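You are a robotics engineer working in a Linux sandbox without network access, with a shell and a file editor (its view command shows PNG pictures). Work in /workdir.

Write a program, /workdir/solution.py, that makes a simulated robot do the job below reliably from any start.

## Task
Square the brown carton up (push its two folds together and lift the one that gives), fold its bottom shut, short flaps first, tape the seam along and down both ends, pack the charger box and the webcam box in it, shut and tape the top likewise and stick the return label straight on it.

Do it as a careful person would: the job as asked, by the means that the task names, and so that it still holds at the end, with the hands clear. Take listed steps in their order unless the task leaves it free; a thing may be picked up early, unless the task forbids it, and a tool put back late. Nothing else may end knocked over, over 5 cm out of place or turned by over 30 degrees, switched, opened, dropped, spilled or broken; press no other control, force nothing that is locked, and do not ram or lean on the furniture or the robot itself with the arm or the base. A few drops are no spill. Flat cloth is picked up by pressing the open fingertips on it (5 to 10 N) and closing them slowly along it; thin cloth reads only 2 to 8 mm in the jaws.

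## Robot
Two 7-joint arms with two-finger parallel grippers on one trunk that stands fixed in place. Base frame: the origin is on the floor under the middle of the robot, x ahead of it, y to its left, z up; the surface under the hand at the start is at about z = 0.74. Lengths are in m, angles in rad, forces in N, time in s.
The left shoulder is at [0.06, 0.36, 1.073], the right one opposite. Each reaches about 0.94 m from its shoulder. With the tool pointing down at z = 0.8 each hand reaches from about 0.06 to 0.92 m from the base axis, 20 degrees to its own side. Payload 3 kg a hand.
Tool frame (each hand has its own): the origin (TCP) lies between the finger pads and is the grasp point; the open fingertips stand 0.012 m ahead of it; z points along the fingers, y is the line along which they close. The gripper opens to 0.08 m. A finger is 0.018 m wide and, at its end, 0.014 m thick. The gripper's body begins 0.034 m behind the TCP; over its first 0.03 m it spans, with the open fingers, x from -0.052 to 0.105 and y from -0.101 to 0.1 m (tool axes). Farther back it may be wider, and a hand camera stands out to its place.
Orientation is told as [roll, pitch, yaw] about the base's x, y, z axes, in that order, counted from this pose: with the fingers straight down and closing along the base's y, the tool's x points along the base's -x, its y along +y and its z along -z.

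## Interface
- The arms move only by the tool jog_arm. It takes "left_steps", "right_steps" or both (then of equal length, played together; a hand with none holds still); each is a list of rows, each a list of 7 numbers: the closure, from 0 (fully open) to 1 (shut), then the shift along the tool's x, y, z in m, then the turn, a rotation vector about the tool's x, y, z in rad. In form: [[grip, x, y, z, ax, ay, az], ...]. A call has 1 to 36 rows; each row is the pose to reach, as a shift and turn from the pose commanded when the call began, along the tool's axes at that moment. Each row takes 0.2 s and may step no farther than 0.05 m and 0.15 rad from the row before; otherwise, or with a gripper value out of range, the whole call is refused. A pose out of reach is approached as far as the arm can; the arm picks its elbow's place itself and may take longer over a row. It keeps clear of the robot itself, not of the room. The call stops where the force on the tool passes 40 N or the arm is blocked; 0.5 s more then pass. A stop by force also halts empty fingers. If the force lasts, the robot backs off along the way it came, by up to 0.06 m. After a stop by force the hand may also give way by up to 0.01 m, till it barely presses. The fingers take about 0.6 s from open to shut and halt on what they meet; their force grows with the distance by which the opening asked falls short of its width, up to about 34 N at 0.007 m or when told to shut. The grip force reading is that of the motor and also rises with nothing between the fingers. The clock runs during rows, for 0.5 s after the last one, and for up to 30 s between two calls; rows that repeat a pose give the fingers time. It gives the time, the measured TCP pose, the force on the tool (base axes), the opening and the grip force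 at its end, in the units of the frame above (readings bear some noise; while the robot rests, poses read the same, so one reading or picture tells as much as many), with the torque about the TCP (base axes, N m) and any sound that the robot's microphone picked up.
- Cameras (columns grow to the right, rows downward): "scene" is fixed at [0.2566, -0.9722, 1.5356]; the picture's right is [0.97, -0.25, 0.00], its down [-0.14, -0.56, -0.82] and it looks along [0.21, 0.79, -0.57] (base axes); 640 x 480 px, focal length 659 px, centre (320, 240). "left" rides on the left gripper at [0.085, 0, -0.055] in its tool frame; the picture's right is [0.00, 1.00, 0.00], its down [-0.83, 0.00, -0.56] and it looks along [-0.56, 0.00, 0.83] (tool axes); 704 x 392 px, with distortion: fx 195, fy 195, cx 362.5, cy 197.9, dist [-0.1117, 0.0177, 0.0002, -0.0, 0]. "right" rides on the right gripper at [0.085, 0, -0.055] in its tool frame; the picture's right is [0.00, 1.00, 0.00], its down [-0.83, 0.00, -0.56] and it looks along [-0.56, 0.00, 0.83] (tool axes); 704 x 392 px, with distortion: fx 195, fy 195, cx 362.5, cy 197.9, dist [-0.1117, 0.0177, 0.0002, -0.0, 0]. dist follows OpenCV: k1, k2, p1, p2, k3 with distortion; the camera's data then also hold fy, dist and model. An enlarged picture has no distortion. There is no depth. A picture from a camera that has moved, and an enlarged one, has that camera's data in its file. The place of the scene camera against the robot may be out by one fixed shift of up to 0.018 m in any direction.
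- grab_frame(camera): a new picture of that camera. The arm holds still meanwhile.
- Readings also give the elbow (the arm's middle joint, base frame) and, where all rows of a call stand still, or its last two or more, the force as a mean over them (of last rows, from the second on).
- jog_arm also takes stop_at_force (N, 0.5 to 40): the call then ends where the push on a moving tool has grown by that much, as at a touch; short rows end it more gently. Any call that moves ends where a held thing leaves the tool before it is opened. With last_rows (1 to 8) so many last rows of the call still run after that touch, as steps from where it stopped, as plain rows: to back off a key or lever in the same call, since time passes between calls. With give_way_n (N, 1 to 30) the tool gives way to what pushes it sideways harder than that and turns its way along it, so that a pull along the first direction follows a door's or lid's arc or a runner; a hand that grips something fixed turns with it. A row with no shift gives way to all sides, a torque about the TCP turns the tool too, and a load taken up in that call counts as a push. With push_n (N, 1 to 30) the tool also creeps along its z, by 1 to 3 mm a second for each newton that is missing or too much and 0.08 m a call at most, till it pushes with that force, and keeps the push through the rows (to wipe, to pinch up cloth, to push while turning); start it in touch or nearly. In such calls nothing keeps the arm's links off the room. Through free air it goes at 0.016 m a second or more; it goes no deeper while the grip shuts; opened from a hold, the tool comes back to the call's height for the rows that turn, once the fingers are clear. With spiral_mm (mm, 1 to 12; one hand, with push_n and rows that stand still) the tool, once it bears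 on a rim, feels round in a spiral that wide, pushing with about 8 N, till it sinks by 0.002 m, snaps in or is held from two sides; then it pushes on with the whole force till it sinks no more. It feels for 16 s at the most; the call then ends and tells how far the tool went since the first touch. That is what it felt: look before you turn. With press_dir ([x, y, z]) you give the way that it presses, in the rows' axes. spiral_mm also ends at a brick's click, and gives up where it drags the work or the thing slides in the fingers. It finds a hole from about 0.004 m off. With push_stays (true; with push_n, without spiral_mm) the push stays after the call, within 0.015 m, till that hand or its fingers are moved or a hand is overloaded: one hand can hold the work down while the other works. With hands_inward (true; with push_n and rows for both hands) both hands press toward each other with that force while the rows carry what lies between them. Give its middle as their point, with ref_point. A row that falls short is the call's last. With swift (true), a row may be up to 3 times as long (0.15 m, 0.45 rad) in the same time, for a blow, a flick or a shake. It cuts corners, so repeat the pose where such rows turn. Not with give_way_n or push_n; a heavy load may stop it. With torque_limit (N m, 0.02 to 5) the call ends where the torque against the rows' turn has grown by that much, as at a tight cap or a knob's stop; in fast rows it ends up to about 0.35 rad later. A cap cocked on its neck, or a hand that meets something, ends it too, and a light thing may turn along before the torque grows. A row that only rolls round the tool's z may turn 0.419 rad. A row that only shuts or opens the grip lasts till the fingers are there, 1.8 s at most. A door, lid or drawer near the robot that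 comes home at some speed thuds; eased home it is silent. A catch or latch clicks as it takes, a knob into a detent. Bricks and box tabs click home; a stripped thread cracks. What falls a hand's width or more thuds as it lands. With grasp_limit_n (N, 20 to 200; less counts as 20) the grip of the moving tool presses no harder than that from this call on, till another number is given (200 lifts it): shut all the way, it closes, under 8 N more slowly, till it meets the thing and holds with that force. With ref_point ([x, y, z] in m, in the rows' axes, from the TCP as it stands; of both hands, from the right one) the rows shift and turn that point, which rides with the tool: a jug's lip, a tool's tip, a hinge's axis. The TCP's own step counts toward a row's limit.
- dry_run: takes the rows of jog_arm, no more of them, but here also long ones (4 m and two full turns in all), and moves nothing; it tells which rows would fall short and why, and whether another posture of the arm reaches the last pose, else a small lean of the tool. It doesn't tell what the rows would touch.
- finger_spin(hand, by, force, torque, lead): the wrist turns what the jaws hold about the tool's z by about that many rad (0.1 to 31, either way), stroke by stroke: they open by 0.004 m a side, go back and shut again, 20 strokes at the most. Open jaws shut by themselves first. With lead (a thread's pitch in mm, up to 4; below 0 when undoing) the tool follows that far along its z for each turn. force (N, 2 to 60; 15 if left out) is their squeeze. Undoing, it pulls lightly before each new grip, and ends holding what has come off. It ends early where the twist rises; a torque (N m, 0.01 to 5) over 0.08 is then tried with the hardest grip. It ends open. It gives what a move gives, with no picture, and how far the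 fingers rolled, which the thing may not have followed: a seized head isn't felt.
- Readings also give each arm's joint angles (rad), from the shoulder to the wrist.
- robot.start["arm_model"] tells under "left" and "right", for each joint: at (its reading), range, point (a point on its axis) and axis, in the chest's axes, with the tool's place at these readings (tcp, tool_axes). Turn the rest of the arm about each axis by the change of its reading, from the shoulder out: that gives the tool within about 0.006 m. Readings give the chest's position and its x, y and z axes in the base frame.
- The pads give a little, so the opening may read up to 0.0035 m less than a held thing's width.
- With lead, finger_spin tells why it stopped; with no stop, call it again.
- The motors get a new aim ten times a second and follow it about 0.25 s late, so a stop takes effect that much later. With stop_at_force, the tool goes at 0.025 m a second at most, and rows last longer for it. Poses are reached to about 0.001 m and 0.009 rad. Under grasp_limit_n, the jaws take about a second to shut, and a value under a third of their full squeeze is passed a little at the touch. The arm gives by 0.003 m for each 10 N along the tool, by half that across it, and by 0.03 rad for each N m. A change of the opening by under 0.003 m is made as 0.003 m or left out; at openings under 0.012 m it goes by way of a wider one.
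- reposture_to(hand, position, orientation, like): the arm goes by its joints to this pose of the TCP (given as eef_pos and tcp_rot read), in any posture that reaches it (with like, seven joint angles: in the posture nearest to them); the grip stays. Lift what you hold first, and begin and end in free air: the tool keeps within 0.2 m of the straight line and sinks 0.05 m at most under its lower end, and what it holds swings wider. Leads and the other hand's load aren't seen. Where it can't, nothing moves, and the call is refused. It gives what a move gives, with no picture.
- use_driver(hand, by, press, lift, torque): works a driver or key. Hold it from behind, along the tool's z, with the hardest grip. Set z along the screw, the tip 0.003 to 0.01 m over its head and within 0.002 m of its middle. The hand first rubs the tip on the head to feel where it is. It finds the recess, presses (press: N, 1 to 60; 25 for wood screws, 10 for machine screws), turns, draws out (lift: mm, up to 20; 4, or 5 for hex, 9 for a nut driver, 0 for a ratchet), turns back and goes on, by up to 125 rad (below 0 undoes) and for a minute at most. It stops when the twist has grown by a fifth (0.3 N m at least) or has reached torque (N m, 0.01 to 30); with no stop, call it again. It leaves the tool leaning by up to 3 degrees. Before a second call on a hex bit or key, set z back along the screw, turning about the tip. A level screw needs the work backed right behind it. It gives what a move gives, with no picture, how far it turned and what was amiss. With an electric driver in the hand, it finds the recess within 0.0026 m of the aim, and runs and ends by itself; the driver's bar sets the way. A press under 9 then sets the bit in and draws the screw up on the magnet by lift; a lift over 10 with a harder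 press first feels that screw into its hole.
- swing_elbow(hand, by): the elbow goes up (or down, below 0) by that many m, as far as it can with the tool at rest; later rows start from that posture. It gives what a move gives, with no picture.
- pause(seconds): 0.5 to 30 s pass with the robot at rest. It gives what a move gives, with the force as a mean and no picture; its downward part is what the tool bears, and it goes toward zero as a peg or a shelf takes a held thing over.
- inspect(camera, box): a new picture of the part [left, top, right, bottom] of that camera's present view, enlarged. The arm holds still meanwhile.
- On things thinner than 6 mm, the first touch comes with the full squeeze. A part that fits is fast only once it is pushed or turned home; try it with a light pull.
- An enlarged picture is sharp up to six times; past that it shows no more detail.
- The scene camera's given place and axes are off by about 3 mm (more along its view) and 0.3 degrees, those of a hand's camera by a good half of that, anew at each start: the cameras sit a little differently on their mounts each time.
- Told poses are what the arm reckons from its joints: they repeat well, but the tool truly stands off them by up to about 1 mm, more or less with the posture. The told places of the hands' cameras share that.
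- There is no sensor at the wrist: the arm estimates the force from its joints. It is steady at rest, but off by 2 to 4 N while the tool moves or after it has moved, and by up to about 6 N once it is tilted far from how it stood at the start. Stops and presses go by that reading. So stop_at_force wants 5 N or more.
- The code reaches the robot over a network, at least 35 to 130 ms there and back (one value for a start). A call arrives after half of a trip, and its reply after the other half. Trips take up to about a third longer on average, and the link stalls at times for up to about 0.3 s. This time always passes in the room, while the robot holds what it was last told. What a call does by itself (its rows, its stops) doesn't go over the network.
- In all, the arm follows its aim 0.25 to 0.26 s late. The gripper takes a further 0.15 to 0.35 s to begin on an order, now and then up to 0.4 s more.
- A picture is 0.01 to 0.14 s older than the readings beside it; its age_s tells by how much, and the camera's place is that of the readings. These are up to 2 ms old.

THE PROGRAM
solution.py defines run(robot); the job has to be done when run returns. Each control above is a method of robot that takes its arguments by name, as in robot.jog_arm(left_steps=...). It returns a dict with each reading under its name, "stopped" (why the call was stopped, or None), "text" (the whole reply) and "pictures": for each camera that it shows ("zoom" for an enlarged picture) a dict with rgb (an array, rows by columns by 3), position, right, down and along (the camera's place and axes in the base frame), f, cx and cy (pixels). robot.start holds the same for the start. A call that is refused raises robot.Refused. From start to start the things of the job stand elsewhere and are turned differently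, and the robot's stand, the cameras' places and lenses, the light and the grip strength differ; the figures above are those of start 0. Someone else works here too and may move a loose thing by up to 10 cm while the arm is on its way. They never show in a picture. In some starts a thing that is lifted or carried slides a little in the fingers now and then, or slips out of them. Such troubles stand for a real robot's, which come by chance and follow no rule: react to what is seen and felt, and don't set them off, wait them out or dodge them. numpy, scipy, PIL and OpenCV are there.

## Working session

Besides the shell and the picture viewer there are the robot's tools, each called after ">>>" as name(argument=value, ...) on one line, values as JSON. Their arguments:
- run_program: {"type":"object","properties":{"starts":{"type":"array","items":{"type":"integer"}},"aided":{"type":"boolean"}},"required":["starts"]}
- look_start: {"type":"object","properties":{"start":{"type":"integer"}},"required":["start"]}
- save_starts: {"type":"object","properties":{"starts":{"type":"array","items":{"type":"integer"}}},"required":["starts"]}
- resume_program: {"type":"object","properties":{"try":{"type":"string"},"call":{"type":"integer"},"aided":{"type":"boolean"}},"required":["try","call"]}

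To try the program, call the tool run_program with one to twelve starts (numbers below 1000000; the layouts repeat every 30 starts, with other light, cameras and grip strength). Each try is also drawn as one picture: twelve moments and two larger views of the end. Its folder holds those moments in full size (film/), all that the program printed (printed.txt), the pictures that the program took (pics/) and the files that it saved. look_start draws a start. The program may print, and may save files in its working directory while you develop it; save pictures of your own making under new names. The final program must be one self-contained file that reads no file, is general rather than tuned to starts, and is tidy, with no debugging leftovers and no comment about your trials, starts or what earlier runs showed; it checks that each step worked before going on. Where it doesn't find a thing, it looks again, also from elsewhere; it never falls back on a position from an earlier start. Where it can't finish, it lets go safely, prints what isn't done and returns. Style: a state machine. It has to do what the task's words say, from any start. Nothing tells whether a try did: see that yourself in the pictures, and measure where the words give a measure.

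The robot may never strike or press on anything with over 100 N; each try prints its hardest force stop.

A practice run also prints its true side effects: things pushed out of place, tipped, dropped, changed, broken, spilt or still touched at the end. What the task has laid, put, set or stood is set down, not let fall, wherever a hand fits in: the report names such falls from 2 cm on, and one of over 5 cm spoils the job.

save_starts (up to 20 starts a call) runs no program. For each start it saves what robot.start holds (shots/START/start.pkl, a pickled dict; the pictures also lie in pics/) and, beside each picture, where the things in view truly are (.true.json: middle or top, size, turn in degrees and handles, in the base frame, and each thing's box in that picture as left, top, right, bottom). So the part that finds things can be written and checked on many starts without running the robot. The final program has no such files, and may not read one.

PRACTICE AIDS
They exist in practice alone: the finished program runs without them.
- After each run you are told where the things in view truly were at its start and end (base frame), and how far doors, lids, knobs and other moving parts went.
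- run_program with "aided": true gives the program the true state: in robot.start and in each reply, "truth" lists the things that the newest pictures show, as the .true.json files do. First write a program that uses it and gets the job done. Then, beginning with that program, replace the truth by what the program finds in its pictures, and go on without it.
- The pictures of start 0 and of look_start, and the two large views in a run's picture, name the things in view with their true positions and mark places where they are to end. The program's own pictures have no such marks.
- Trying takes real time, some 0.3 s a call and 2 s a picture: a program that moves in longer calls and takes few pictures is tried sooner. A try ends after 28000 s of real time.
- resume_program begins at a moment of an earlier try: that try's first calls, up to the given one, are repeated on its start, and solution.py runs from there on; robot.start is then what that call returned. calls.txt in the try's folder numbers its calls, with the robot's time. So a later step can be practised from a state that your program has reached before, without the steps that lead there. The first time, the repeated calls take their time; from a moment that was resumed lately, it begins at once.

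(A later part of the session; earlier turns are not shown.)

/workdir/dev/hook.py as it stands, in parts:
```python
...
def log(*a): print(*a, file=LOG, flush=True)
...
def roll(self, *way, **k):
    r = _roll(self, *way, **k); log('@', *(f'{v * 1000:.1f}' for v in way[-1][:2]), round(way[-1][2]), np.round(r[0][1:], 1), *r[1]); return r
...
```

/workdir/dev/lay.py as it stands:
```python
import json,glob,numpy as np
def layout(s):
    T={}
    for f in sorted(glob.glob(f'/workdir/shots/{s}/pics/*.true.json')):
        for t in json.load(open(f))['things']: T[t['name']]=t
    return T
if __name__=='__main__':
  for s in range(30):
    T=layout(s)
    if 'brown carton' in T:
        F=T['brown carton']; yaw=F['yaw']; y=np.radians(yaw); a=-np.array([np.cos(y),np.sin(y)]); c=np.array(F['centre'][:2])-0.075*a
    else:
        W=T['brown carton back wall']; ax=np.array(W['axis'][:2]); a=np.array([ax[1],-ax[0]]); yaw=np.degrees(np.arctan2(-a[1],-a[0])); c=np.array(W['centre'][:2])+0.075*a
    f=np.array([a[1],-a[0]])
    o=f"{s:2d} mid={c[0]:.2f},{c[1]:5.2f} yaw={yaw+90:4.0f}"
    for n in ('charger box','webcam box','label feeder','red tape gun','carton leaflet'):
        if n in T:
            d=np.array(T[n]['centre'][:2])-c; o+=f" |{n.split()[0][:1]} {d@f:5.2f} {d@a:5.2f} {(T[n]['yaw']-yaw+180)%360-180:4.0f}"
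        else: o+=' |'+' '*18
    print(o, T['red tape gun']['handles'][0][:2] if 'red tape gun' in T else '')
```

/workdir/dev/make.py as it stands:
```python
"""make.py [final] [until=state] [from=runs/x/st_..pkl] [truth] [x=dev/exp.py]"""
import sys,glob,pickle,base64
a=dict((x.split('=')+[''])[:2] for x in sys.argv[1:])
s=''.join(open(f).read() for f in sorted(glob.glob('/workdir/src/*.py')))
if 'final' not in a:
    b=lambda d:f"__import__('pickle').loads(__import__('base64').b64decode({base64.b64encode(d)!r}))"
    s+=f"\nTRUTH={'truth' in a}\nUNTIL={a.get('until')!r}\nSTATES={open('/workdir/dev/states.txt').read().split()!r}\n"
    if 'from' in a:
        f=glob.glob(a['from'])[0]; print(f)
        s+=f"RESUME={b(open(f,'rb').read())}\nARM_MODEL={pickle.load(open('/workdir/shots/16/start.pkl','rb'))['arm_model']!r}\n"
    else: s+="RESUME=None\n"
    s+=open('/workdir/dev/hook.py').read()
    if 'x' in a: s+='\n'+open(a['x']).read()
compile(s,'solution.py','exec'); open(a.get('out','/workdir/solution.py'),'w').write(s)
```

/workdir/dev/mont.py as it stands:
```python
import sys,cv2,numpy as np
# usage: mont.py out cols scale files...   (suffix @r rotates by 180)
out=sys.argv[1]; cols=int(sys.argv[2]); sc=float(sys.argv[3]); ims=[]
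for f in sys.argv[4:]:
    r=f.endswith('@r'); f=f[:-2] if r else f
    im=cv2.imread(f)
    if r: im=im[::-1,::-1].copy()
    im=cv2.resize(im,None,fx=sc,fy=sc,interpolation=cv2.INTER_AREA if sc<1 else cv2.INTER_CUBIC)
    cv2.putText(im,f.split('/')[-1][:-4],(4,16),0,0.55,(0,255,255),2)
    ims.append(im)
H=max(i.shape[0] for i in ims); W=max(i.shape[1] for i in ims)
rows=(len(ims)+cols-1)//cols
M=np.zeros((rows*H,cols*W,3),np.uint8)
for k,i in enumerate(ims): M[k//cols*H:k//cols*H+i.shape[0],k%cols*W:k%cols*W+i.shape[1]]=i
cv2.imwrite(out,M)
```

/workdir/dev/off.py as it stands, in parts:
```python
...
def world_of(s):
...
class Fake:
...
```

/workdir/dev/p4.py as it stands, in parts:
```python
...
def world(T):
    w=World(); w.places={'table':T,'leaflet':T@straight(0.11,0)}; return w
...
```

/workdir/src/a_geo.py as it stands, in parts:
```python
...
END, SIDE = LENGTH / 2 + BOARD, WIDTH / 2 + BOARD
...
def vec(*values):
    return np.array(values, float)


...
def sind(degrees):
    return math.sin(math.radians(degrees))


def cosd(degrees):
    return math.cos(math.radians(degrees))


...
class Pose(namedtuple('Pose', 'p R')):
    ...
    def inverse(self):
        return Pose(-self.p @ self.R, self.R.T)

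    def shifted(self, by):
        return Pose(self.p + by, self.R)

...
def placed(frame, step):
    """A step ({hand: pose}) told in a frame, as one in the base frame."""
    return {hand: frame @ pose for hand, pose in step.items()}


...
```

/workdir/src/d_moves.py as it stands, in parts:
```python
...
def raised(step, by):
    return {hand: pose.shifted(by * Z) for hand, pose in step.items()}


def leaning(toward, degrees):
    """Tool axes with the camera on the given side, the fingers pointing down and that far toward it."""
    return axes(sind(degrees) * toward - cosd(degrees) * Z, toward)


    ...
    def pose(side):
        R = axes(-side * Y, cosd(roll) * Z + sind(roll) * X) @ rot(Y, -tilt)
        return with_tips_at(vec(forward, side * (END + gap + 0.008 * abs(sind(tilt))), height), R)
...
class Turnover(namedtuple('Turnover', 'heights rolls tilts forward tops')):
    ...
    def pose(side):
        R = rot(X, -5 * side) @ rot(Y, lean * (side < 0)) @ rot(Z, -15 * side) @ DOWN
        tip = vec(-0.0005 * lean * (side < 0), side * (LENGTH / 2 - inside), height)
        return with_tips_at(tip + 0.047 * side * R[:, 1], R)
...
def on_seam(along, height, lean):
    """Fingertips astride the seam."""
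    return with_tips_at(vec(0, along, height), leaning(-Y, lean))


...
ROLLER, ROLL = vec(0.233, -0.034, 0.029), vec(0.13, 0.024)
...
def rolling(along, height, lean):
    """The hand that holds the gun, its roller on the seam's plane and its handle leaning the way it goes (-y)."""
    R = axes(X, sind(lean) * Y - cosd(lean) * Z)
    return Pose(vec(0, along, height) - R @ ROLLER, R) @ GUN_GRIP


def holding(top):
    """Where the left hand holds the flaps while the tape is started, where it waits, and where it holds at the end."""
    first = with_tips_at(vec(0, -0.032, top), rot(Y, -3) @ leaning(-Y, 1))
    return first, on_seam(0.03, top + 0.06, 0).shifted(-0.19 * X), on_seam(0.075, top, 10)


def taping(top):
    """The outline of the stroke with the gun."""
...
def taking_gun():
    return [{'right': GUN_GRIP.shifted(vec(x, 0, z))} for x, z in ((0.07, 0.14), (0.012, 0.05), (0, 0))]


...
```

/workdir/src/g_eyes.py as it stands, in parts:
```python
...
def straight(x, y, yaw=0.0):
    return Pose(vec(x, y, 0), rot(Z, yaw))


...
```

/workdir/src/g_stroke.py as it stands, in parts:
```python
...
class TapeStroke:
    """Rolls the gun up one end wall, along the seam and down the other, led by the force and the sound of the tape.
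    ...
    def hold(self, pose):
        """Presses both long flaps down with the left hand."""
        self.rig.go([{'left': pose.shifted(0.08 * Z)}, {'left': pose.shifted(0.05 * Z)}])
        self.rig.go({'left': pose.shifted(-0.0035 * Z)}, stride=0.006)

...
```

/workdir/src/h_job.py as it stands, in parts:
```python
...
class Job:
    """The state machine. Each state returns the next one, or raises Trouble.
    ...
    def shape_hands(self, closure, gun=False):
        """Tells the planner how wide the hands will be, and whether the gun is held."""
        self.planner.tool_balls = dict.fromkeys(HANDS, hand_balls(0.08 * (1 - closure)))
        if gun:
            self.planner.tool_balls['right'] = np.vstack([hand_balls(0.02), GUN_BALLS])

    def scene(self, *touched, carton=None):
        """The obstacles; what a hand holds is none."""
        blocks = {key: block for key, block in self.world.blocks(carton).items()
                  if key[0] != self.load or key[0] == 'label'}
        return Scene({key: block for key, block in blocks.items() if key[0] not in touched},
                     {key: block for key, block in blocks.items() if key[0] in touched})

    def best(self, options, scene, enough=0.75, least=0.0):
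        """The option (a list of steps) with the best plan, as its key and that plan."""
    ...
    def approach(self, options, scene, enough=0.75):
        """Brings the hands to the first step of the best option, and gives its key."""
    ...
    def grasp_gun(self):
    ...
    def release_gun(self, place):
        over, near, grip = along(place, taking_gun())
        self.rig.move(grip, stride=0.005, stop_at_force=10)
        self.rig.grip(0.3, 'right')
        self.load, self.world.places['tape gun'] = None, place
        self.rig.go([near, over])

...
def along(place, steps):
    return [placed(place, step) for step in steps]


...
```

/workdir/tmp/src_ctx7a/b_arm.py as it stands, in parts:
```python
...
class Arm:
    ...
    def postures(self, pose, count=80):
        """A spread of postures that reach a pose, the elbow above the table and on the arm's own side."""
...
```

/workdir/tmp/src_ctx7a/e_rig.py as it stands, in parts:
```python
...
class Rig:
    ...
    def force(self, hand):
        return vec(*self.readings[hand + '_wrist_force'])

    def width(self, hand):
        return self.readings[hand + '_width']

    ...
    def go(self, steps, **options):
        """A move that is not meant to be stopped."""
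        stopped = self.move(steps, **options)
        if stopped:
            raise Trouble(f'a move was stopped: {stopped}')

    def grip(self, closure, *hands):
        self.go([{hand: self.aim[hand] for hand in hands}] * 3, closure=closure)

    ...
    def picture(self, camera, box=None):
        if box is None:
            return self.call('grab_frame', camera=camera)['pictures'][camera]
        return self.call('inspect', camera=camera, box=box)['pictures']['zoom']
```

```bash
cd /workdir; cat > dev/pc.py <<'E'
"""picture file of a call"""
import glob,re,json,sys
def pics(run):
    calls=[int(l.split()[0]) for l in open(run+'/calls.txt') if l.strip().endswith('grab_frame') or l.strip().endswith('inspect')]
    fs=sorted((f for f in glob.glob(run+'/pics/*.png') if not f.split('/')[-1].startswith('000_')),key=lambda f:int(f.split('/')[-1].split('_')[0]))
    assert len(fs)==len(calls),(len(fs),len(calls))
    return dict(zip(calls,fs))
def inhand(run):
    P=pics(run)
    return [(m[2],int(m[1]),P[int(m[1])]) for m in re.finditer(r'\[(\d+)\] INHAND (\w+)',open(run+'/log.txt').read())]
if __name__=='__main__':
    print(*[f for _,_,f in inhand(sys.argv[1])])
E
python dev/pc.py runs/051_start35; python dev/mont.py /tmp/m.png 3 0.66 $(python dev/pc.py runs/051_start35 | cut -d' ' -f1-6) $(python dev/pc.py runs/051_start34 | cut -d' ' -f2-4) $(python dev/pc.py runs/051_start47 | cut -d' ' -f2-4)
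```

```text
runs/051_start35/pics/026_right.png runs/051_start35/pics/208_right.png runs/051_start35/pics/226_right.png runs/051_start35/pics/267_right.png runs/051_start35/pics/294_right.png runs/051_start35/pics/329_right.png runs/051_start35/pics/563_right.png runs/051_start35/pics/585_right.png runs/051_start35/pics/620_right.png
```

View /tmp/m.png

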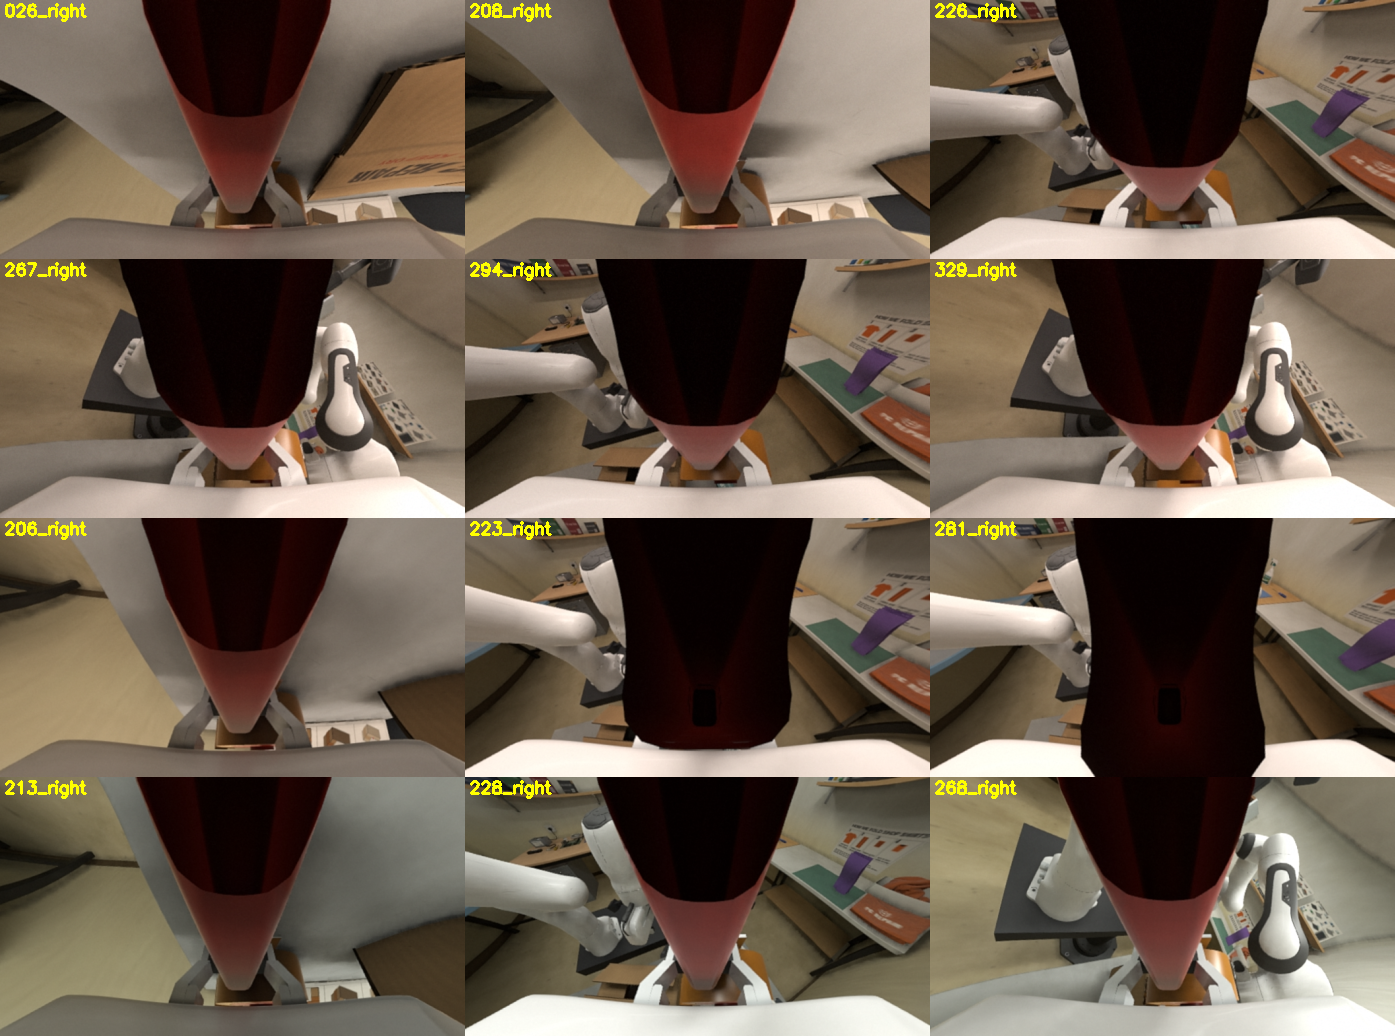

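```bash
cd /workdir
ls runs/051_start47/st_* | head -14 | tr '\n' ' '; cat > dev/x4.py <<'E'
def experiment(job):
    self = job; rig = job.rig
    def T(h='right'): return vec(*rig.readings[h + '_wrist_torque'])
    place = self.grasp_gun(); over, near, _ = along(place, taking_gun())
    f0, t0 = rig.force('right'), T()
    rig.go(near, stride=0.01); rig.go([near] * 3); print('lifted', (rig.force('right') - f0) @ place.R, (T() - t0) @ place.R)
    rig.go(over)
    top, place = self.top, self.world.places['carton']
    self.shape_hands(0.35, gun=True)
    self.approach({0: along(place, taping(top))}, self.scene('carton')); rig.grip(0.35, 'left')
    s = TapeStroke(rig, place @ straight(-0.035, 0), top)
    s.hold(place @ on_seam(-0.07, top, 10))
    def row(a, up, lean):
        s.roll((a, up, lean), (a, up, lean), stride=0.01)
        return (rig.force('right') @ place.R)[1], (T() @ place.R)[0], rig.width('right') * 1e3
    for lean in (3, 20, -15):
        s.roll((0.15, -0.03, lean), stride=0.01); out = []
        for a in np.arange(0.135, 0.095, -0.003):
            r = row(a, -0.03, lean); out.append(f'{a*1e3:.0f}:{r[0]:.1f}/{r[1]:.2f}/{r[2]:.1f}')
            if r[2] > 23.2: break
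        print(lean, *out, rig.sounds); s.roll((0.15, -0.03, lean), stride=0.01)
    s.roll((0.15, 0.05, 0), (0.1, 0.05, 0), stride=0.02)
    rig.go([{'left': s.first_hold.shifted(0.06 * Z)}, {'left': s.aside}])
    s.roll((-0.1, 0.05, 40), (-0.15, 0.04, 50), stride=0.02)
    s.hold(place @ holding(top)[2])
    for lean in (50, 62, 75, 88):
        s.roll((-0.15, -0.03, lean), stride=0.01); out = []
        for a in np.arange(-0.135, -0.095, 0.003):
            r = row(a, -0.03, lean); out.append(f'{a*1e3:.0f}:{r[0]:.1f}/{r[1]:.2f}/{r[2]:.1f}')
            if r[2] > 23.0 or r[0] < -11: break
        print(lean, *out, rig.sounds); s.roll((-0.15, -0.03, lean), stride=0.01)
E
python dev/make.py truth from='runs/051_start47/st_*_take_gun.pkl' x=dev/x4.py; ls runs/051_start47/st_*take_gun*
```

```text
runs/051_start47/st_000_survey.pkl runs/051_start47/st_016_make_room.pkl runs/051_start47/st_016_move_gun_aside.pkl runs/051_start47/st_032_make_room.pkl runs/051_start47/st_049_square.pkl runs/051_start47/st_077_check_square.pkl runs/051_start47/st_087_stand_up.pkl runs/051_start47/st_108_check_standing.pkl runs/051_start47/st_116_carry.pkl runs/051_start47/st_132_fold_short.pkl runs/051_start47/st_149_fold_long.pkl runs/051_start47/st_168_take_gun.pkl runs/051_start47/st_186_tape.pkl runs/051_start47/st_252_put_gun_back.pkl runs/051_start47/st_426_take_gun.pkl
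runs/051_start47/st_168_take_gun.pkl
runs/051_start47/st_426_take_gun.pkl
```

>>> resume_program(try="runs/051_start47", call=168, aided=true)

```text
start 47: the program ran to its end; ended at 346 s after 30 calls; force stops 1, the hardest at 43 N; side effects: return carton front bottom is still touched; tape gun is still touched; picture: runs/058_start47/film.png
truly, at the start (base frame, m): brown carton middle [0.385, -0.066, 0.742], turned -89.0 degrees; charger box middle [0.392, 0.166, 0.758], turned -79.0 degrees; brown carton inside top [0.341, -0.067, 0.818], turned -89.0 degrees; webcam box middle [0.482, 0.139, 0.76], turned 79.0 degrees; return label middle [0.624, 0.162, 0.815], turned -78.0 degrees; carton leaflet middle [0.71, -0.134, 0.882], turned -91.0 degrees; label feeder middle [0.649, 0.168, 0.777], turned -78.0 degrees; brown carton back top flap middle [0.477, -0.214, 0.751], turned to 0.0 degrees (shut 90.0, open 0.0); brown carton front top flap middle [0.474, -0.064, 0.742], turned to 0.0 degrees (shut 90.0, open 0.0); brown carton left top flap middle [0.47, -0.029, 0.748], turned to 0.0 degrees (shut 90.0, open 0.0); brown carton back wall middle [0.388, -0.216, 0.751], turned to 178.0 degrees (shut 90.0, open 0.0); red tape gun middle [0.43, -0.41, 0.769], turned 4.0 degrees; brown carton left wall middle [0.385, -0.031, 0.748], turned to 2.0 degrees (shut 90.0, open 0.0); brown carton back bottom flap middle [0.3, -0.217, 0.751], turned to 0.0 degrees (shut 90.0, open 0.0)
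truly, at the end (base frame, m): brown carton middle [0.378, -0.173, 0.866], turned -118.0 degrees; charger box middle [0.393, 0.174, 0.758], turned -79.0 degrees; webcam box middle [0.482, 0.139, 0.76], turned 79.0 degrees; return label middle [0.624, 0.162, 0.815], turned -78.0 degrees; brown carton front bottom flap middle [0.407, -0.188, 0.937], turned to 59.3 degrees (shut 90.0, open 0.0); red tape gun middle [0.396, 0.133, 1.087], turned 168.0 degrees; brown carton left wall middle [0.496, -0.112, 0.866], turned to 87.6 degrees (shut 90.0, open 0.0); brown carton front top flap middle [0.377, -0.173, 0.778], turned to -0.8 degrees (shut 90.0, open 0.0); brown carton back bottom flap middle [0.484, -0.236, 0.94], turned to 53.1 degrees (shut 90.0, open 0.0); brown carton back wall middle [0.511, -0.25, 0.866], turned to 92.4 degrees (shut 90.0, open 0.0); brown carton left top flap middle [0.496, -0.112, 0.781], turned to 0.0 degrees (shut 90.0, open 0.0); brown carton back top flap middle [0.509, -0.249, 0.778], turned to 2.1 degrees (shut 90.0, open 0.0); carton leaflet middle [0.71, -0.134, 0.882], turned -91.0 degrees; label feeder middle [0.649, 0.168, 0.777], turned -78.0 degrees
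truly, parts that move: brown carton back top flap turns from 90 (shut) to 0 (open) degrees: 0 at the start, -0.6 to 2.1 on the way, 2.1 at the end; brown carton front top flap turns from 90 (shut) to 0 (open) degrees: 0 at the start, -0.8 to 1.1 on the way, -0.8 at the end; brown carton left top flap turns from 90 (shut) to 0 (open) degrees: 0 at the start, 0 to 0 on the way, 0 at the end; brown carton back wall turns from 90 (shut) to 0 (open) degrees: 178 at the start, 45.2 to 178 on the way, 92.4 at the end; brown carton left wall turns from 90 (shut) to 0 (open) degrees: 2 at the start, 2 to 134.8 on the way, 87.6 at the end; brown carton back bottom flap turns from 90 (shut) to 0 (open) degrees: 0 at the start, -2 to 90.5 on the way, 53.1 at the end; brown carton front bottom flap turns from 90 (shut) to 0 (open) degrees: 0 at the start, -1.5 to 90.4 on the way, 59.3 at the end; brown carton left bottom flap turns from 90 (shut) to 0 (open) degrees: 0 at the start, -0.1 to 146 on the way, 88.9 at the end
lifted [-2.266  2.087 -5.2  ] [-0.162  0.493  0.   ]
456 STOP stopped in row 9 (left hand): the force on the tool passed its limit a
456 None EXC Trouble('a move was stopped: stopped in row 9 (left hand): the force on the tool passed its limit at 43 N (the readings are from after the stop); the commanded pose is now the measured one')
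end 456 None 34s
```

```bash
cd /workdir; python dev/make.py truth from='runs/051_start47/st_168_take_gun.pkl' x=dev/x4.py
```

```text
runs/051_start47/st_168_take_gun.pkl
```

>>> resume_program(try="runs/051_start47", call=168, aided=false)

```text
start 47: the program ran to its end; ended at 372 s after 50 calls; force stops 0; side effects: return carton back bottom is still touched; return carton front bottom is still touched; tape gun is still touched; picture: runs/059_start47/film.png
truly, at the start (base frame, m): brown carton middle [0.385, -0.066, 0.742], turned -89.0 degrees; charger box middle [0.392, 0.166, 0.758], turned -79.0 degrees; brown carton inside top [0.341, -0.067, 0.818], turned -89.0 degrees; webcam box middle [0.482, 0.139, 0.76], turned 79.0 degrees; return label middle [0.624, 0.162, 0.815], turned -78.0 degrees; carton leaflet middle [0.71, -0.134, 0.882], turned -91.0 degrees; label feeder middle [0.649, 0.168, 0.777], turned -78.0 degrees; brown carton back top flap middle [0.477, -0.214, 0.751], turned to 0.0 degrees (shut 90.0, open 0.0); brown carton front top flap middle [0.474, -0.064, 0.742], turned to 0.0 degrees (shut 90.0, open 0.0); brown carton left top flap middle [0.47, -0.029, 0.748], turned to 0.0 degrees (shut 90.0, open 0.0); brown carton back wall middle [0.388, -0.216, 0.751], turned to 178.0 degrees (shut 90.0, open 0.0); red tape gun middle [0.43, -0.41, 0.769], turned 4.0 degrees; brown carton left wall middle [0.385, -0.031, 0.748], turned to 2.0 degrees (shut 90.0, open 0.0); brown carton back bottom flap middle [0.3, -0.217, 0.751], turned to 0.0 degrees (shut 90.0, open 0.0)
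truly, at the end (base frame, m): brown carton middle [0.327, -0.14, 0.866], turned -114.0 degrees; charger box middle [0.393, 0.174, 0.758], turned -79.0 degrees; brown carton inside top [0.397, -0.172, 0.911], turned -114.0 degrees; webcam box middle [0.482, 0.139, 0.76], turned 79.0 degrees; return label middle [0.624, 0.162, 0.815], turned -78.0 degrees; brown carton back bottom flap middle [0.429, -0.194, 0.917], turned to 90.3 degrees (shut 90.0, open 0.0); red tape gun middle [0.425, -0.03, 1.038], turned 66.0 degrees; brown carton front bottom flap middle [0.362, -0.156, 0.917], turned to 90.3 degrees (shut 90.0, open 0.0); brown carton back wall middle [0.464, -0.209, 0.866], turned to 92.5 degrees (shut 90.0, open 0.0); brown carton left bottom flap middle [0.425, -0.107, 0.913], turned to 90.0 degrees (shut 90.0, open 0.0); brown carton front top flap middle [0.327, -0.14, 0.778], turned to 0.3 degrees (shut 90.0, open 0.0); brown carton left wall middle [0.442, -0.073, 0.866], turned to 87.5 degrees (shut 90.0, open 0.0); brown carton left top flap middle [0.442, -0.073, 0.782], turned to 0.0 degrees (shut 90.0, open 0.0); carton leaflet middle [0.71, -0.134, 0.882], turned -91.0 degrees
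truly, parts that move: brown carton back top flap turns from 90 (shut) to 0 (open) degrees: 0 at the start, 0 to 1.7 on the way, 1.6 at the end; brown carton front top flap turns from 90 (shut) to 0 (open) degrees: 0 at the start, 0 to 0.6 on the way, 0.3 at the end; brown carton left top flap turns from 90 (shut) to 0 (open) degrees: 0 at the start, 0 to 0 on the way, 0 at the end; brown carton back wall turns from 90 (shut) to 0 (open) degrees: 178 at the start, 92.4 to 178 on the way, 92.5 at the end; brown carton left wall turns from 90 (shut) to 0 (open) degrees: 2 at the start, 2 to 87.6 on the way, 87.5 at the end; brown carton back bottom flap turns from 90 (shut) to 0 (open) degrees: 0 at the start, 0 to 90.3 on the way, 90.3 at the end; brown carton front bottom flap turns from 90 (shut) to 0 (open) degrees: 53 at the start, 53 to 90.3 on the way, 90.3 at the end; brown carton left bottom flap turns from 90 (shut) to 0 (open) degrees: 88.7 at the start, 88.7 to 90 on the way, 90 at the end
lifted [-1.844  2.239 -6.   ] [-0.278  0.366  0.03 ]
3 135:-0.0/0.03/21.9 132:-0.1/-0.06/21.9 129:0.1/-0.07/21.9 126:1.4/0.22/21.9 123:4.8/0.56/22.0 120:5.5/0.80/22.0 117:5.7/0.87/22.2 114:5.3/0.91/22.4 111:5.0/0.99/22.6 108:4.6/1.00/23.0 105:5.0/1.05/23.2 102:4.4/0.95/23.5 []
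218 None EXC Trouble('a move was stopped: a hand fell short of its aim')
end 218 None 61s
```

```bash
cd /workdir; python - <<'E'
s=open('dev/x4.py').read()
s=s.replace("for lean in (3, 20, -15):","for lean in (-12, -27):").replace("np.arange(0.135, 0.095","np.arange(0.132, 0.095").replace("s.roll((0.15, 0.05, 0), (0.1, 0.05, 0), stride=0.02)","s.roll((0.15, 0.05, -10), (0.1, 0.05, -10), stride=0.02)")
open('dev/x4.py','w').write(s)
E
python dev/make.py from='runs/051_start47/st_168_take_gun.pkl' x=dev/x4.py
```

```text
runs/051_start47/st_168_take_gun.pkl
```

>>> resume_program(try="runs/051_start47", call=168, aided=true)

```text
start 47: the program ran to its end; ended at 436 s after 95 calls; force stops 0; side effects: return carton back bottom is still touched; return carton front bottom is still touched; tape gun is still touched; picture: runs/060_start47/film.png
truly, at the start (base frame, m): brown carton middle [0.385, -0.066, 0.742], turned -89.0 degrees; charger box middle [0.392, 0.166, 0.758], turned -79.0 degrees; brown carton inside top [0.341, -0.067, 0.818], turned -89.0 degrees; webcam box middle [0.482, 0.139, 0.76], turned 79.0 degrees; return label middle [0.624, 0.162, 0.815], turned -78.0 degrees; carton leaflet middle [0.71, -0.134, 0.882], turned -91.0 degrees; label feeder middle [0.649, 0.168, 0.777], turned -78.0 degrees; brown carton back top flap middle [0.477, -0.214, 0.751], turned to 0.0 degrees (shut 90.0, open 0.0); brown carton front top flap middle [0.474, -0.064, 0.742], turned to 0.0 degrees (shut 90.0, open 0.0); brown carton left top flap middle [0.47, -0.029, 0.748], turned to 0.0 degrees (shut 90.0, open 0.0); brown carton back wall middle [0.388, -0.216, 0.751], turned to 178.0 degrees (shut 90.0, open 0.0); red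 tape gun middle [0.43, -0.41, 0.769], turned 4.0 degrees; brown carton left wall middle [0.385, -0.031, 0.748], turned to 2.0 degrees (shut 90.0, open 0.0); brown carton back bottom flap middle [0.3, -0.217, 0.751], turned to 0.0 degrees (shut 90.0, open 0.0)
truly, at the end (base frame, m): brown carton middle [0.314, -0.113, 0.866], turned -116.0 degrees; charger box middle [0.393, 0.174, 0.758], turned -79.0 degrees; brown carton inside top [0.383, -0.146, 0.911], turned -116.0 degrees; webcam box middle [0.482, 0.139, 0.76], turned 79.0 degrees; return label middle [0.624, 0.162, 0.815], turned -78.0 degrees; brown carton left bottom flap middle [0.413, -0.081, 0.913], turned to 90.0 degrees (shut 90.0, open 0.0); brown carton back bottom flap middle [0.416, -0.167, 0.917], turned to 90.0 degrees (shut 90.0, open 0.0); red tape gun middle [0.239, -0.417, 0.94], turned 64.0 degrees; brown carton front bottom flap middle [0.348, -0.13, 0.917], turned to 90.3 degrees (shut 90.0, open 0.0); brown carton left wall middle [0.43, -0.048, 0.866], turned to 88.3 degrees (shut 90.0, open 0.0); brown carton back wall middle [0.45, -0.183, 0.866], turned to 91.7 degrees (shut 90.0, open 0.0); brown carton left top flap middle [0.43, -0.048, 0.781], turned to 0.0 degrees (shut 90.0, open 0.0); brown carton right wall middle [0.334, -0.249, 0.866], turned to 88.3 degrees (shut 90.0, open 0.0); brown carton front top flap middle [0.314, -0.113, 0.778], turned to 0.8 degrees (shut 90.0, open 0.0); brown carton right top flap middle [0.334, -0.249, 0.782], turned to 0.0 degrees (shut 90.0, open 0.0); carton leaflet middle [0.71, -0.134, 0.882], turned -91.0 degrees
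truly, parts that move: brown carton back top flap turns from 90 (shut) to 0 (open) degrees: 0 at the start, 0 to 1.6 on the way, 1.6 at the end; brown carton front top flap turns from 90 (shut) to 0 (open) degrees: 0 at the start, 0 to 1.1 on the way, 0.8 at the end; brown carton left top flap turns from 90 (shut) to 0 (open) degrees: 0 at the start, 0 to 0 on the way, 0 at the end; brown carton back wall turns from 90 (shut) to 0 (open) degrees: 178 at the start, 91.6 to 178 on the way, 91.7 at the end; brown carton left wall turns from 90 (shut) to 0 (open) degrees: 2 at the start, 2 to 88.4 on the way, 88.3 at the end; brown carton back bottom flap turns from 90 (shut) to 0 (open) degrees: 0 at the start, 0 to 90.3 on the way, 90 at the end; brown carton front bottom flap turns from 90 (shut) to 0 (open) degrees: 53 at the start, 53 to 90.3 on the way, 90.3 at the end; brown carton left bottom flap turns from 90 (shut) to 0 (open) degrees: 88.7 at the start, 88.6 to 90 on the way, 90 at the end
lifted [-2.641 -0.184 -7.1  ] [-0.25   0.101  0.15 ]
-12 132:-0.6/0.05/21.9 129:-0.2/0.12/21.9 126:0.2/0.17/21.9 123:2.9/0.74/22.0 120:5.2/0.77/22.0 117:5.7/0.81/22.2 114:5.9/0.82/22.6 111:5.1/0.93/22.7 108:5.6/0.96/23.0 105:6.2/0.96/23.3 []
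-27 132:0.6/0.23/22.0 129:0.3/0.16/22.0 126:-0.3/0.19/22.0 123:3.7/0.49/22.0 120:4.3/0.76/22.1 117:5.3/0.82/22.3 114:5.8/0.88/22.6 111:5.8/0.94/22.9 108:5.2/0.88/23.3 []
50 -135:-1.4/-0.21/21.9 -132:-1.4/-0.24/21.9 -129:-2.0/-0.20/21.9 -126:-0.9/-0.26/21.9 -123:-0.9/-0.24/21.9 -120:-1.2/-0.19/21.9 -117:-1.3/-0.14/21.9 -114:-0.4/-0.14/21.9 -111:-0.9/-0.14/21.9 -108:-3.0/-0.38/21.9 -105:-4.7/-0.61/22.0 -102:-5.2/-0.56/22.4 -99:-5.8/-0.74/22.7 -96:-5.4/-0.72/23.0 []
62 -135:-1.0/-0.30/23.0 -132:-1.0/-0.24/23.0 -129:-0.7/-0.24/23.0 -126:-0.7/-0.30/23.0 -123:-1.4/-0.26/23.0 -120:-1.0/-0.32/23.0 -117:-1.2/-0.32/23.0 -114:-1.4/-0.31/23.0 -111:-1.4/-0.25/23.0 -108:-1.0/-0.29/23.0 -105:-1.0/-0.31/23.0 -102:-1.6/-0.23/23.0 -99:-4.7/-0.66/23.0 -96:-5.7/-0.76/23.4 []
75 -135:-1.4/-0.27/23.4 []
88 -135:-1.2/-0.26/23.4 []
end 263 None 117s
```

```bash
cd /workdir; cat dev/p7.py; sed -n 1,200p dev/off.py
```

```text
import sys; ARGS=sys.argv[1:]; sys.argv=sys.argv[:1]
exec(open('/workdir/dev/off.py').read().split("if __name__")[0])
def ab(why): return ''.join(w.strip("('")[0] for w in why.split()[:2])
n=int(ARGS[0]); job=Job(Fake(n)); w=job.world; w.places=world_of(n); job.upright=len(ARGS)>1
def pb(c,half,lr,demands,enough):
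    k=0
    for place in c:
        o,i=w.room(place,half)
        if o<lr[0] or i<lr[1]: continue
        s=f'{place.p[0]:.2f},{place.p[1]:.2f},{place.yaw:.0f} in{i*1000:.0f}'
        for d in demands(place):
            job.shape_hands(d.closure,d.gun); r=job.best(d.options,w.scene(*d.touched,carton=d.carton),0.6)[1]; s+=f' {r.merit:5.2f}{ab(r.why)}'
        print(s); k+=1
        if k>11: break
job.places_by=pb; job.working_place()
"""offline plan chain: off.py layouts..."""
import sys,glob,pickle,time,os
sys.path.insert(0,'/workdir/dev')
from lay import layout
exec(''.join(open(f).read() for f in sorted(glob.glob('/workdir/src/*.py'))))
np.set_printoptions(precision=2,suppress=True,linewidth=200)
def world_of(s):
    fs=[f for f in sorted(glob.glob('/workdir/runs/*/st_*_make_room.pkl')) if int(f.split('start')[1].split('/')[0])%30==s]
    if fs: return {k:Pose(v[1],v[2]) for k,v in pickle.load(open(fs[-1],'rb'))['world']['places'].items()}
    T=layout(s); P={}
    L=T['carton leaflet']; lf=spot(*L['centre'][:2],L['yaw']+90); P['leaflet']=lf@straight(-0.076,0); P['table']=lf@straight(-0.185,0)
    if 'brown carton' in T: F=T['brown carton']; P['carton']=spot(*F['centre'][:2],F['yaw']+90)@straight(0,-0.075)
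    else:
        W=T['brown carton back wall']; ax=W['axis']; P['carton']=spot(*W['centre'][:2],math.degrees(math.atan2(ax[1],ax[0])))@straight(0,0.075)
        if abs(P['carton'].yaw)>90: P['carton']=spot(*W['centre'][:2],P['carton'].yaw+180)@straight(0,0.075)
    for n in PARCELS: P[n]=spot(*T[n]['centre'][:2],T[n]['yaw'])
    G=T.get('red tape gun'); P['tape gun']=spot(*G['handles'][0][:2],G['yaw']) if G else P['table']@straight(-0.163,-0.316,2)
    G=T.get('return label'); P['label']=spot(*G['centre'][:2],G['yaw']+90) if G else P['table']@straight(0.076,0.315)
    return P
class Fake:
    class Refused(Exception): pass
    def __init__(s,n):
        s.start=pickle.load(open(f'/workdir/shots/{n}/start.pkl','rb')); s.arms={h:Arm(h,s.start) for h in HANDS}
        s.q={h:vec(*s.start[h+'_joint angles']) for h in HANDS}; s.aim={h:s.arms[h].pose(s.q[h]) for h in HANDS}; s.calls=0
    def rep(s):
        r={'stopped':None}; s.calls+=1
        for h in HANDS:
            p=s.arms[h].pose(s.q[h]); r.update({h+'_eef_pos':p.p,h+'_tcp_rot':Rotation.from_matrix(p.R@DOWN).as_euler('xyz'),h+'_joint angles':s.q[h],h+'_width':0.022})
        return r
    def jog_arm(s,**a):
        for h in HANDS:
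            base=s.aim[h]
            for row in a.get(h+'_steps',[]):
                s.aim[h]=base@Pose(vec(*row[1:4]),Rotation.from_rotvec(row[4:]).as_matrix()); s.q[h]=s.arms[h].solve(s.q[h][None],s.aim[h],2)[0][0]
        return s.rep()
    def pause(s,seconds): return s.rep()
    def reposture_to(s,hand,position,like,orientation):
        s.q[hand]=vec(*like); s.aim[hand]=s.arms[hand].pose(s.q[hand]); return s.rep()
OUT=[]
def spy(w,name,*forms):
    if name not in w.places: w.places[name]=TRUE[name]
    if forms: w.places[name],w.shapes[name]=forms[0]
    w.extras[name]=[u for u,_ in w.shapes[name].extras]
    return True
Job.holds=lambda j,n: j.load==n and n is not None
World.spy=spy; Job.look=lambda *a,**k:None
def squeeze(j,step,gap,*a): j.rig.go(step(-0.004)); return -0.004
Job.squeeze=squeeze
_roll=TapeStroke.roll
TapeStroke.roll=lambda t,*w,**k:(_roll(t,*w,**k)[0]*0,['rip','snap'])
TapeStroke.feel=lambda t,pts,*a:(pts[len(pts)//2],['rip'])
_ap=Job.approach
def ap(j,options,scene,*a):
    key,plan=j.best(options,scene,*a)
    if plan.merit<LIM: OUT.append(f'{CUR[0]}={plan.merit:.2f}({"".join(c for c in plan.why if c not in "(),\'0123456789")[:14].strip()})')
    return _ap(j,options,scene,*a)
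Job.approach=ap
_route=Planner.route
def route(p,*a):
    r=_route(p,*a)
    if r[0]<0.5: OUT.append(f'route:{CUR[0]}={r[0]:.2f}')
    return r
Planner.route=route
CUR=[None]; LIM=float(os.environ.get('LIM',0.4))
def one(n):
    global TRUE
    TRUE=world_of(n); OUT.clear(); t=time.time(); job=Job(Fake(n)); state=job.survey; f=lambda p:f'{p.p[0]:.2f},{p.p[1]:.2f},{p.yaw:.0f}'
    try:
        while state:
            CUR[0]=state.__name__; old=job.world.places.get('carton'); state=state(); new=job.world.places.get('carton')
            if CUR[0]=='move_gun_aside': OUT.append('GUN')
            if CUR[0] in('make_room','stand_up','carry','turn_over','shove') and old.gap_to(new)[0]>0.005: OUT.append(f'{CUR[0][:2]}>{f(new)}')
    except Trouble as e: OUT.append(f'TROUBLE {CUR[0]} {e} '+str([(f.name,f.line or f.lineno) for f in __import__('traceback').extract_tb(e.__traceback__)[1:]])+str(job.rig.postures))
    return f'{n:2d} T{f(TRUE["table"])} {time.time()-t:.0f}s '+' '.join(OUT)
if __name__=='__main__':
    from multiprocessing import Pool
    with Pool(2) as p:
        for r in p.imap(one,[int(a) for a in sys.argv[1:]] or range(30)): print(r,flush=True)
```

```bash
cd /workdir; cat > dev/p8.py <<'E'
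import sys; ARGS=sys.argv[1:]; sys.argv=sys.argv[:1]
exec(open('/workdir/dev/off.py').read().split("if __name__")[0])
def ab(why): return ''.join(w.strip("('")[0] for w in why.split()[:2])
def setgrip(g):
    global GUN_GRIP, GUN_BALLS
    GUN_GRIP=g
    GUN_BALLS = np.array([(*GUN_GRIP.inverse() @ vec(x, y, ROLLER[2]), radius) for x, y, radius in (
    (-0.05, 0, 0.018), (0.21, -0.025, 0.03), *((*ROLL + 0.028 * vec(cosd(t), sind(t)), 0.032) for t in range(0, 360, 60)))])
def taping2(top, far):
    first, aside, last = holding(top)
    way = ((0.15, 0.1, 0, aside), (0.15, 0.1, 0, first.shifted(0.07 * Z)), (0.14, -0.04, 3, first),
           (0.12, -0.04, 3, first), (0.12, 0.02, 3, first), (0.1, 0.02, -10, first), (0.063, 0.01, -10, first), (0.063, 0.01, -10, aside),
           (0, 0.01, 10, aside), (-0.09, 0.008, 40, aside), (-0.09, 0.008, 40, last), (-0.116, 0.006, 50, last), (-0.134,-0.012,far,last),
           (-0.116, -0.04, far, last), (-0.116, -0.04, 40, last), (-0.16, -0.04, 40, last), (-0.2, 0.1, 30, last))
    return [{'left': left, 'right': rolling(along, top + up, lean)} for along, up, lean, left in way]
def one(a):
    n,up=a; job=Job(Fake(n)); w=job.world; w.places=world_of(n); job.upright=up; out=[]
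    w.places['tape gun']=w.places['tape gun'].shifted(-0.02*w.places['table'].R[:,1])
    for name,g,far in (('old50',Pose(vec(0.04,0,0.029),leaning(-X,-15)),50),('old80',Pose(vec(0.05,0,0.029),leaning(-X,-15)),80),('flip80',Pose(vec(0.05,0,0.028),leaning(X,22)),80)):
        setgrip(g); s=f'{n} {int(up)} {name}'
        job.shape_hands(0.3); r=job.best({0:along(w.places['tape gun'],taking_gun())},job.scene('tape gun','table','carton'))[1]; s+=f' take {r.merit:.2f}{ab(r.why)} q7={r.postures and r.postures["right"][6]:.1f} |' if r.postures else ' take none |'
        for x,y,yaw in ((-0.173,-0.01,-24),(-0.173,-0.01,-8),(-0.173,0.06,-24),(-0.173,0.06,-8),(-0.173,-0.08,-16),(-0.173,0.025,10)):
            place=w.places['table']@straight(x,y,yaw); job.shape_hands(0.35,True)
            r=job.best({0:along(place,taping2(job.top,far))},job.scene('carton','tape gun',carton=(place,(SIDE,END,job.crease+0.055))))[1]
            s+=f' {r.merit:5.2f}{ab(r.why)}'+(f'({r.postures["right"][6]:.1f})' if r.postures else '')
        out.append(s)
    return '\n'.join(out)
from multiprocessing import Pool
j=Job(Fake(16)); print(j.planner.arms['right'].low,j.planner.arms['right'].high)
with Pool(2) as p:
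    for r in p.imap(one,[(int(n),u) for n in ARGS for u in (False,True)]): print(r,flush=True)
E
OMP_NUM_THREADS=1 python dev/p8.py 16 17 23 0
```

```text
[-2.86 -1.73 -2.86  0.1  -2.86 -0.58 -3.65] [2.86 1.73 2.86 3.04 2.86 3.12 2.08]
16 0 old50 take 0.87rj q7=-1.2 |  0.68oa(1.2)  0.55oa(1.4)  0.68oa(1.3)  0.16rs(1.4)  0.44oa(1.2) -0.82oa(1.3)
16 0 old80 take 0.88rj q7=-1.2 |  0.64oa(1.2) -0.11oa(1.2)  0.64oa(1.2)  0.29oa(1.4)  0.41oa(1.2) -0.92oa(1.2)
16 0 flip80 take 0.86rj q7=-2.5 | -1.00rr  0.11rj(-1.7)  0.02rj(-1.7)  0.25rj(-1.8)  0.16rj(-1.8) -0.86oa(-1.9)
16 1 old50 take 0.87rj q7=-1.2 |  0.68oa(1.0)  0.65lj(1.1)  0.68oa(1.0)  0.67oa(1.2)  0.68oa(0.8) -0.38oa(0.8)
16 1 old80 take 0.88rj q7=-1.2 |  0.64oa(1.0)  0.63oa(1.2)  0.64oa(1.0)  0.63oa(1.2)  0.64oa(0.8) -0.32oa(0.8)
16 1 flip80 take 0.86rj q7=-2.5 | -1.00rr  0.48rj(-1.9)  0.62oa(-1.7)  0.08rj(-1.9) -1.00rr -1.00rr
17 0 old50 take 0.71rj q7=-1.3 |  0.68oa(1.1)  0.43lj(1.2)  0.68oa(1.2)  0.58oa(1.2)  0.50oa(1.0) -1.02oa(0.9)
17 0 old80 take 0.74rj q7=-1.3 |  0.64oa(1.1)  0.43lj(1.2)  0.64oa(1.2)  0.55oa(1.2)  0.46oa(1.0) -1.00oa(0.9)
17 0 flip80 take 0.69rj q7=1.6 |  0.49rj(-1.7)  0.10rj(-1.9)  0.19ro(-1.6)  0.28rj(-1.7)  0.37oa(-1.9) -1.05oa(-2.0)
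17 1 old50 take 0.71rj q7=-1.3 |  0.68oa(0.9)  0.58lj(0.8)  0.68oa(1.0)  0.68oa(1.0)  0.66oa(0.7) -0.54oa(0.8)
17 1 old80 take 0.74rj q7=-1.3 |  0.64oa(0.9)  0.58lj(0.8)  0.64oa(1.0)  0.64oa(0.9)  0.64oa(0.7) -0.55oa(0.8)
17 1 flip80 take 0.69rj q7=1.6 |  0.60ro(-1.8) -1.00rr  0.50ro(-1.8)  0.34rj(-1.7) -0.08oa(-2.0) -1.00rr
23 0 old50 take 0.05rj q7=-0.3 |  0.18rj(1.4)  0.30rs(1.6) -1.00rr -1.00rr  0.45rj(1.3) -1.00rr
23 0 old80 take 0.12rj q7=-0.4 | -1.00rr  0.42rs(1.6) -1.00rr -1.00rr -0.47ro -1.00rr
23 0 flip80 take 0.44rs q7=-0.7 | -1.00rr -1.00rr -1.00rr -1.00rr -1.00rr -1.00rr
23 1 old50 take 0.05rj q7=-0.3 |  0.23rj(1.4)  0.71oa(1.3)  0.44rs(1.5) -1.00rr  0.39rj(1.1) -1.00rr
23 1 old80 take 0.12rj q7=-0.4 |  0.11rj(1.3)  0.67oa(1.3)  0.50rs(1.4) -1.00rr -0.26ro -1.00rr
23 1 flip80 take 0.44rs q7=-0.7 | -1.00rr  0.56rj(-1.6) -1.00rr -1.00rr -1.00rr -1.00rr
0 0 old50 take 0.92rj q7=-1.1 |  0.63oa(1.4) -0.77oa(1.4) -0.18oa(1.4) -1.00rr -0.37oa(1.3) -1.06oa(1.5)
0 0 old80 take 0.92rj q7=0.7 |  0.63oa(1.4) -0.77oa(1.3)  0.17oa(1.4) -1.00rr -0.39oa(1.3) -1.06oa(1.1)
0 0 flip80 take 0.83rj q7=-2.4 | -1.00rr -0.50oa(-1.7)  0.61oa(-1.6) -1.00rr -0.31oa(-1.9) -1.07oa(-1.8)
0 1 old50 take 0.92rj q7=-1.1 |  0.68oa(1.1) -0.05oa(1.2)  0.66oa(1.3) -0.49oa(1.3)  0.45oa(1.2) -0.84oa(1.0)
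0 1 old80 take 0.92rj q7=0.7 |  0.64oa(1.1) -0.13oa(1.2)  0.64oa(1.2) -0.49oa(1.3)  0.39oa(1.2) -0.86oa(1.0)
0 1 flip80 take 0.83rj q7=-2.4 | -1.00rr  0.19oa(-1.8)  0.62oa(-1.7) -0.28oa(-1.8)  0.05rj(-2.0) -1.00rr
```

```bash
cd /workdir; cat > dev/x5.py <<'E'
def experiment(job):
    self = job; rig = job.rig
    def show(tag):
        rgb = rig.picture('right')['rgb'].astype(int); col = rgb[:, 355:370].mean(1)
        edge = np.argmax(np.diff(col[:320, 0]))
        rig.picture('scene'); g = [t for t in rig.readings['truth'] if 'gun' in t['name']]
        s = ''
        if g:
            G = rig.pose('right') @ GUN_GRIP.inverse(); g = g[0]
            if tag == 'grip0': print(g)
            s = f"c{np.round((G.inverse() @ vec(*g['centre'])) * 1e3)} h{np.round((G.inverse() @ vec(*g['handles'][0])) * 1e3)}"
        print(tag, round(rig.readings['clock']), edge, rig.width('right'), s.replace('.', '').replace('  ', ' '))
    for k in range(4):
        place = self.grasp_gun(); over, near, _ = along(place, taking_gun()); show(f'grip{k}')
        rig.go(near, stride=0.01); show('near'); rig.go(over); show('over')
        rig.go(raised(over, 0.1)); rig.go(placed(Pose(vec(0, 0.1, 0), np.eye(3)), raised(over, 0.1))); rig.go(over); show('moved')
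        rig.go(near); self.release_gun(place)
E
python dev/make.py truth from='runs/051_start34/st_161_take_gun.pkl' x=dev/x5.py
```

```text
runs/051_start34/st_161_take_gun.pkl
```

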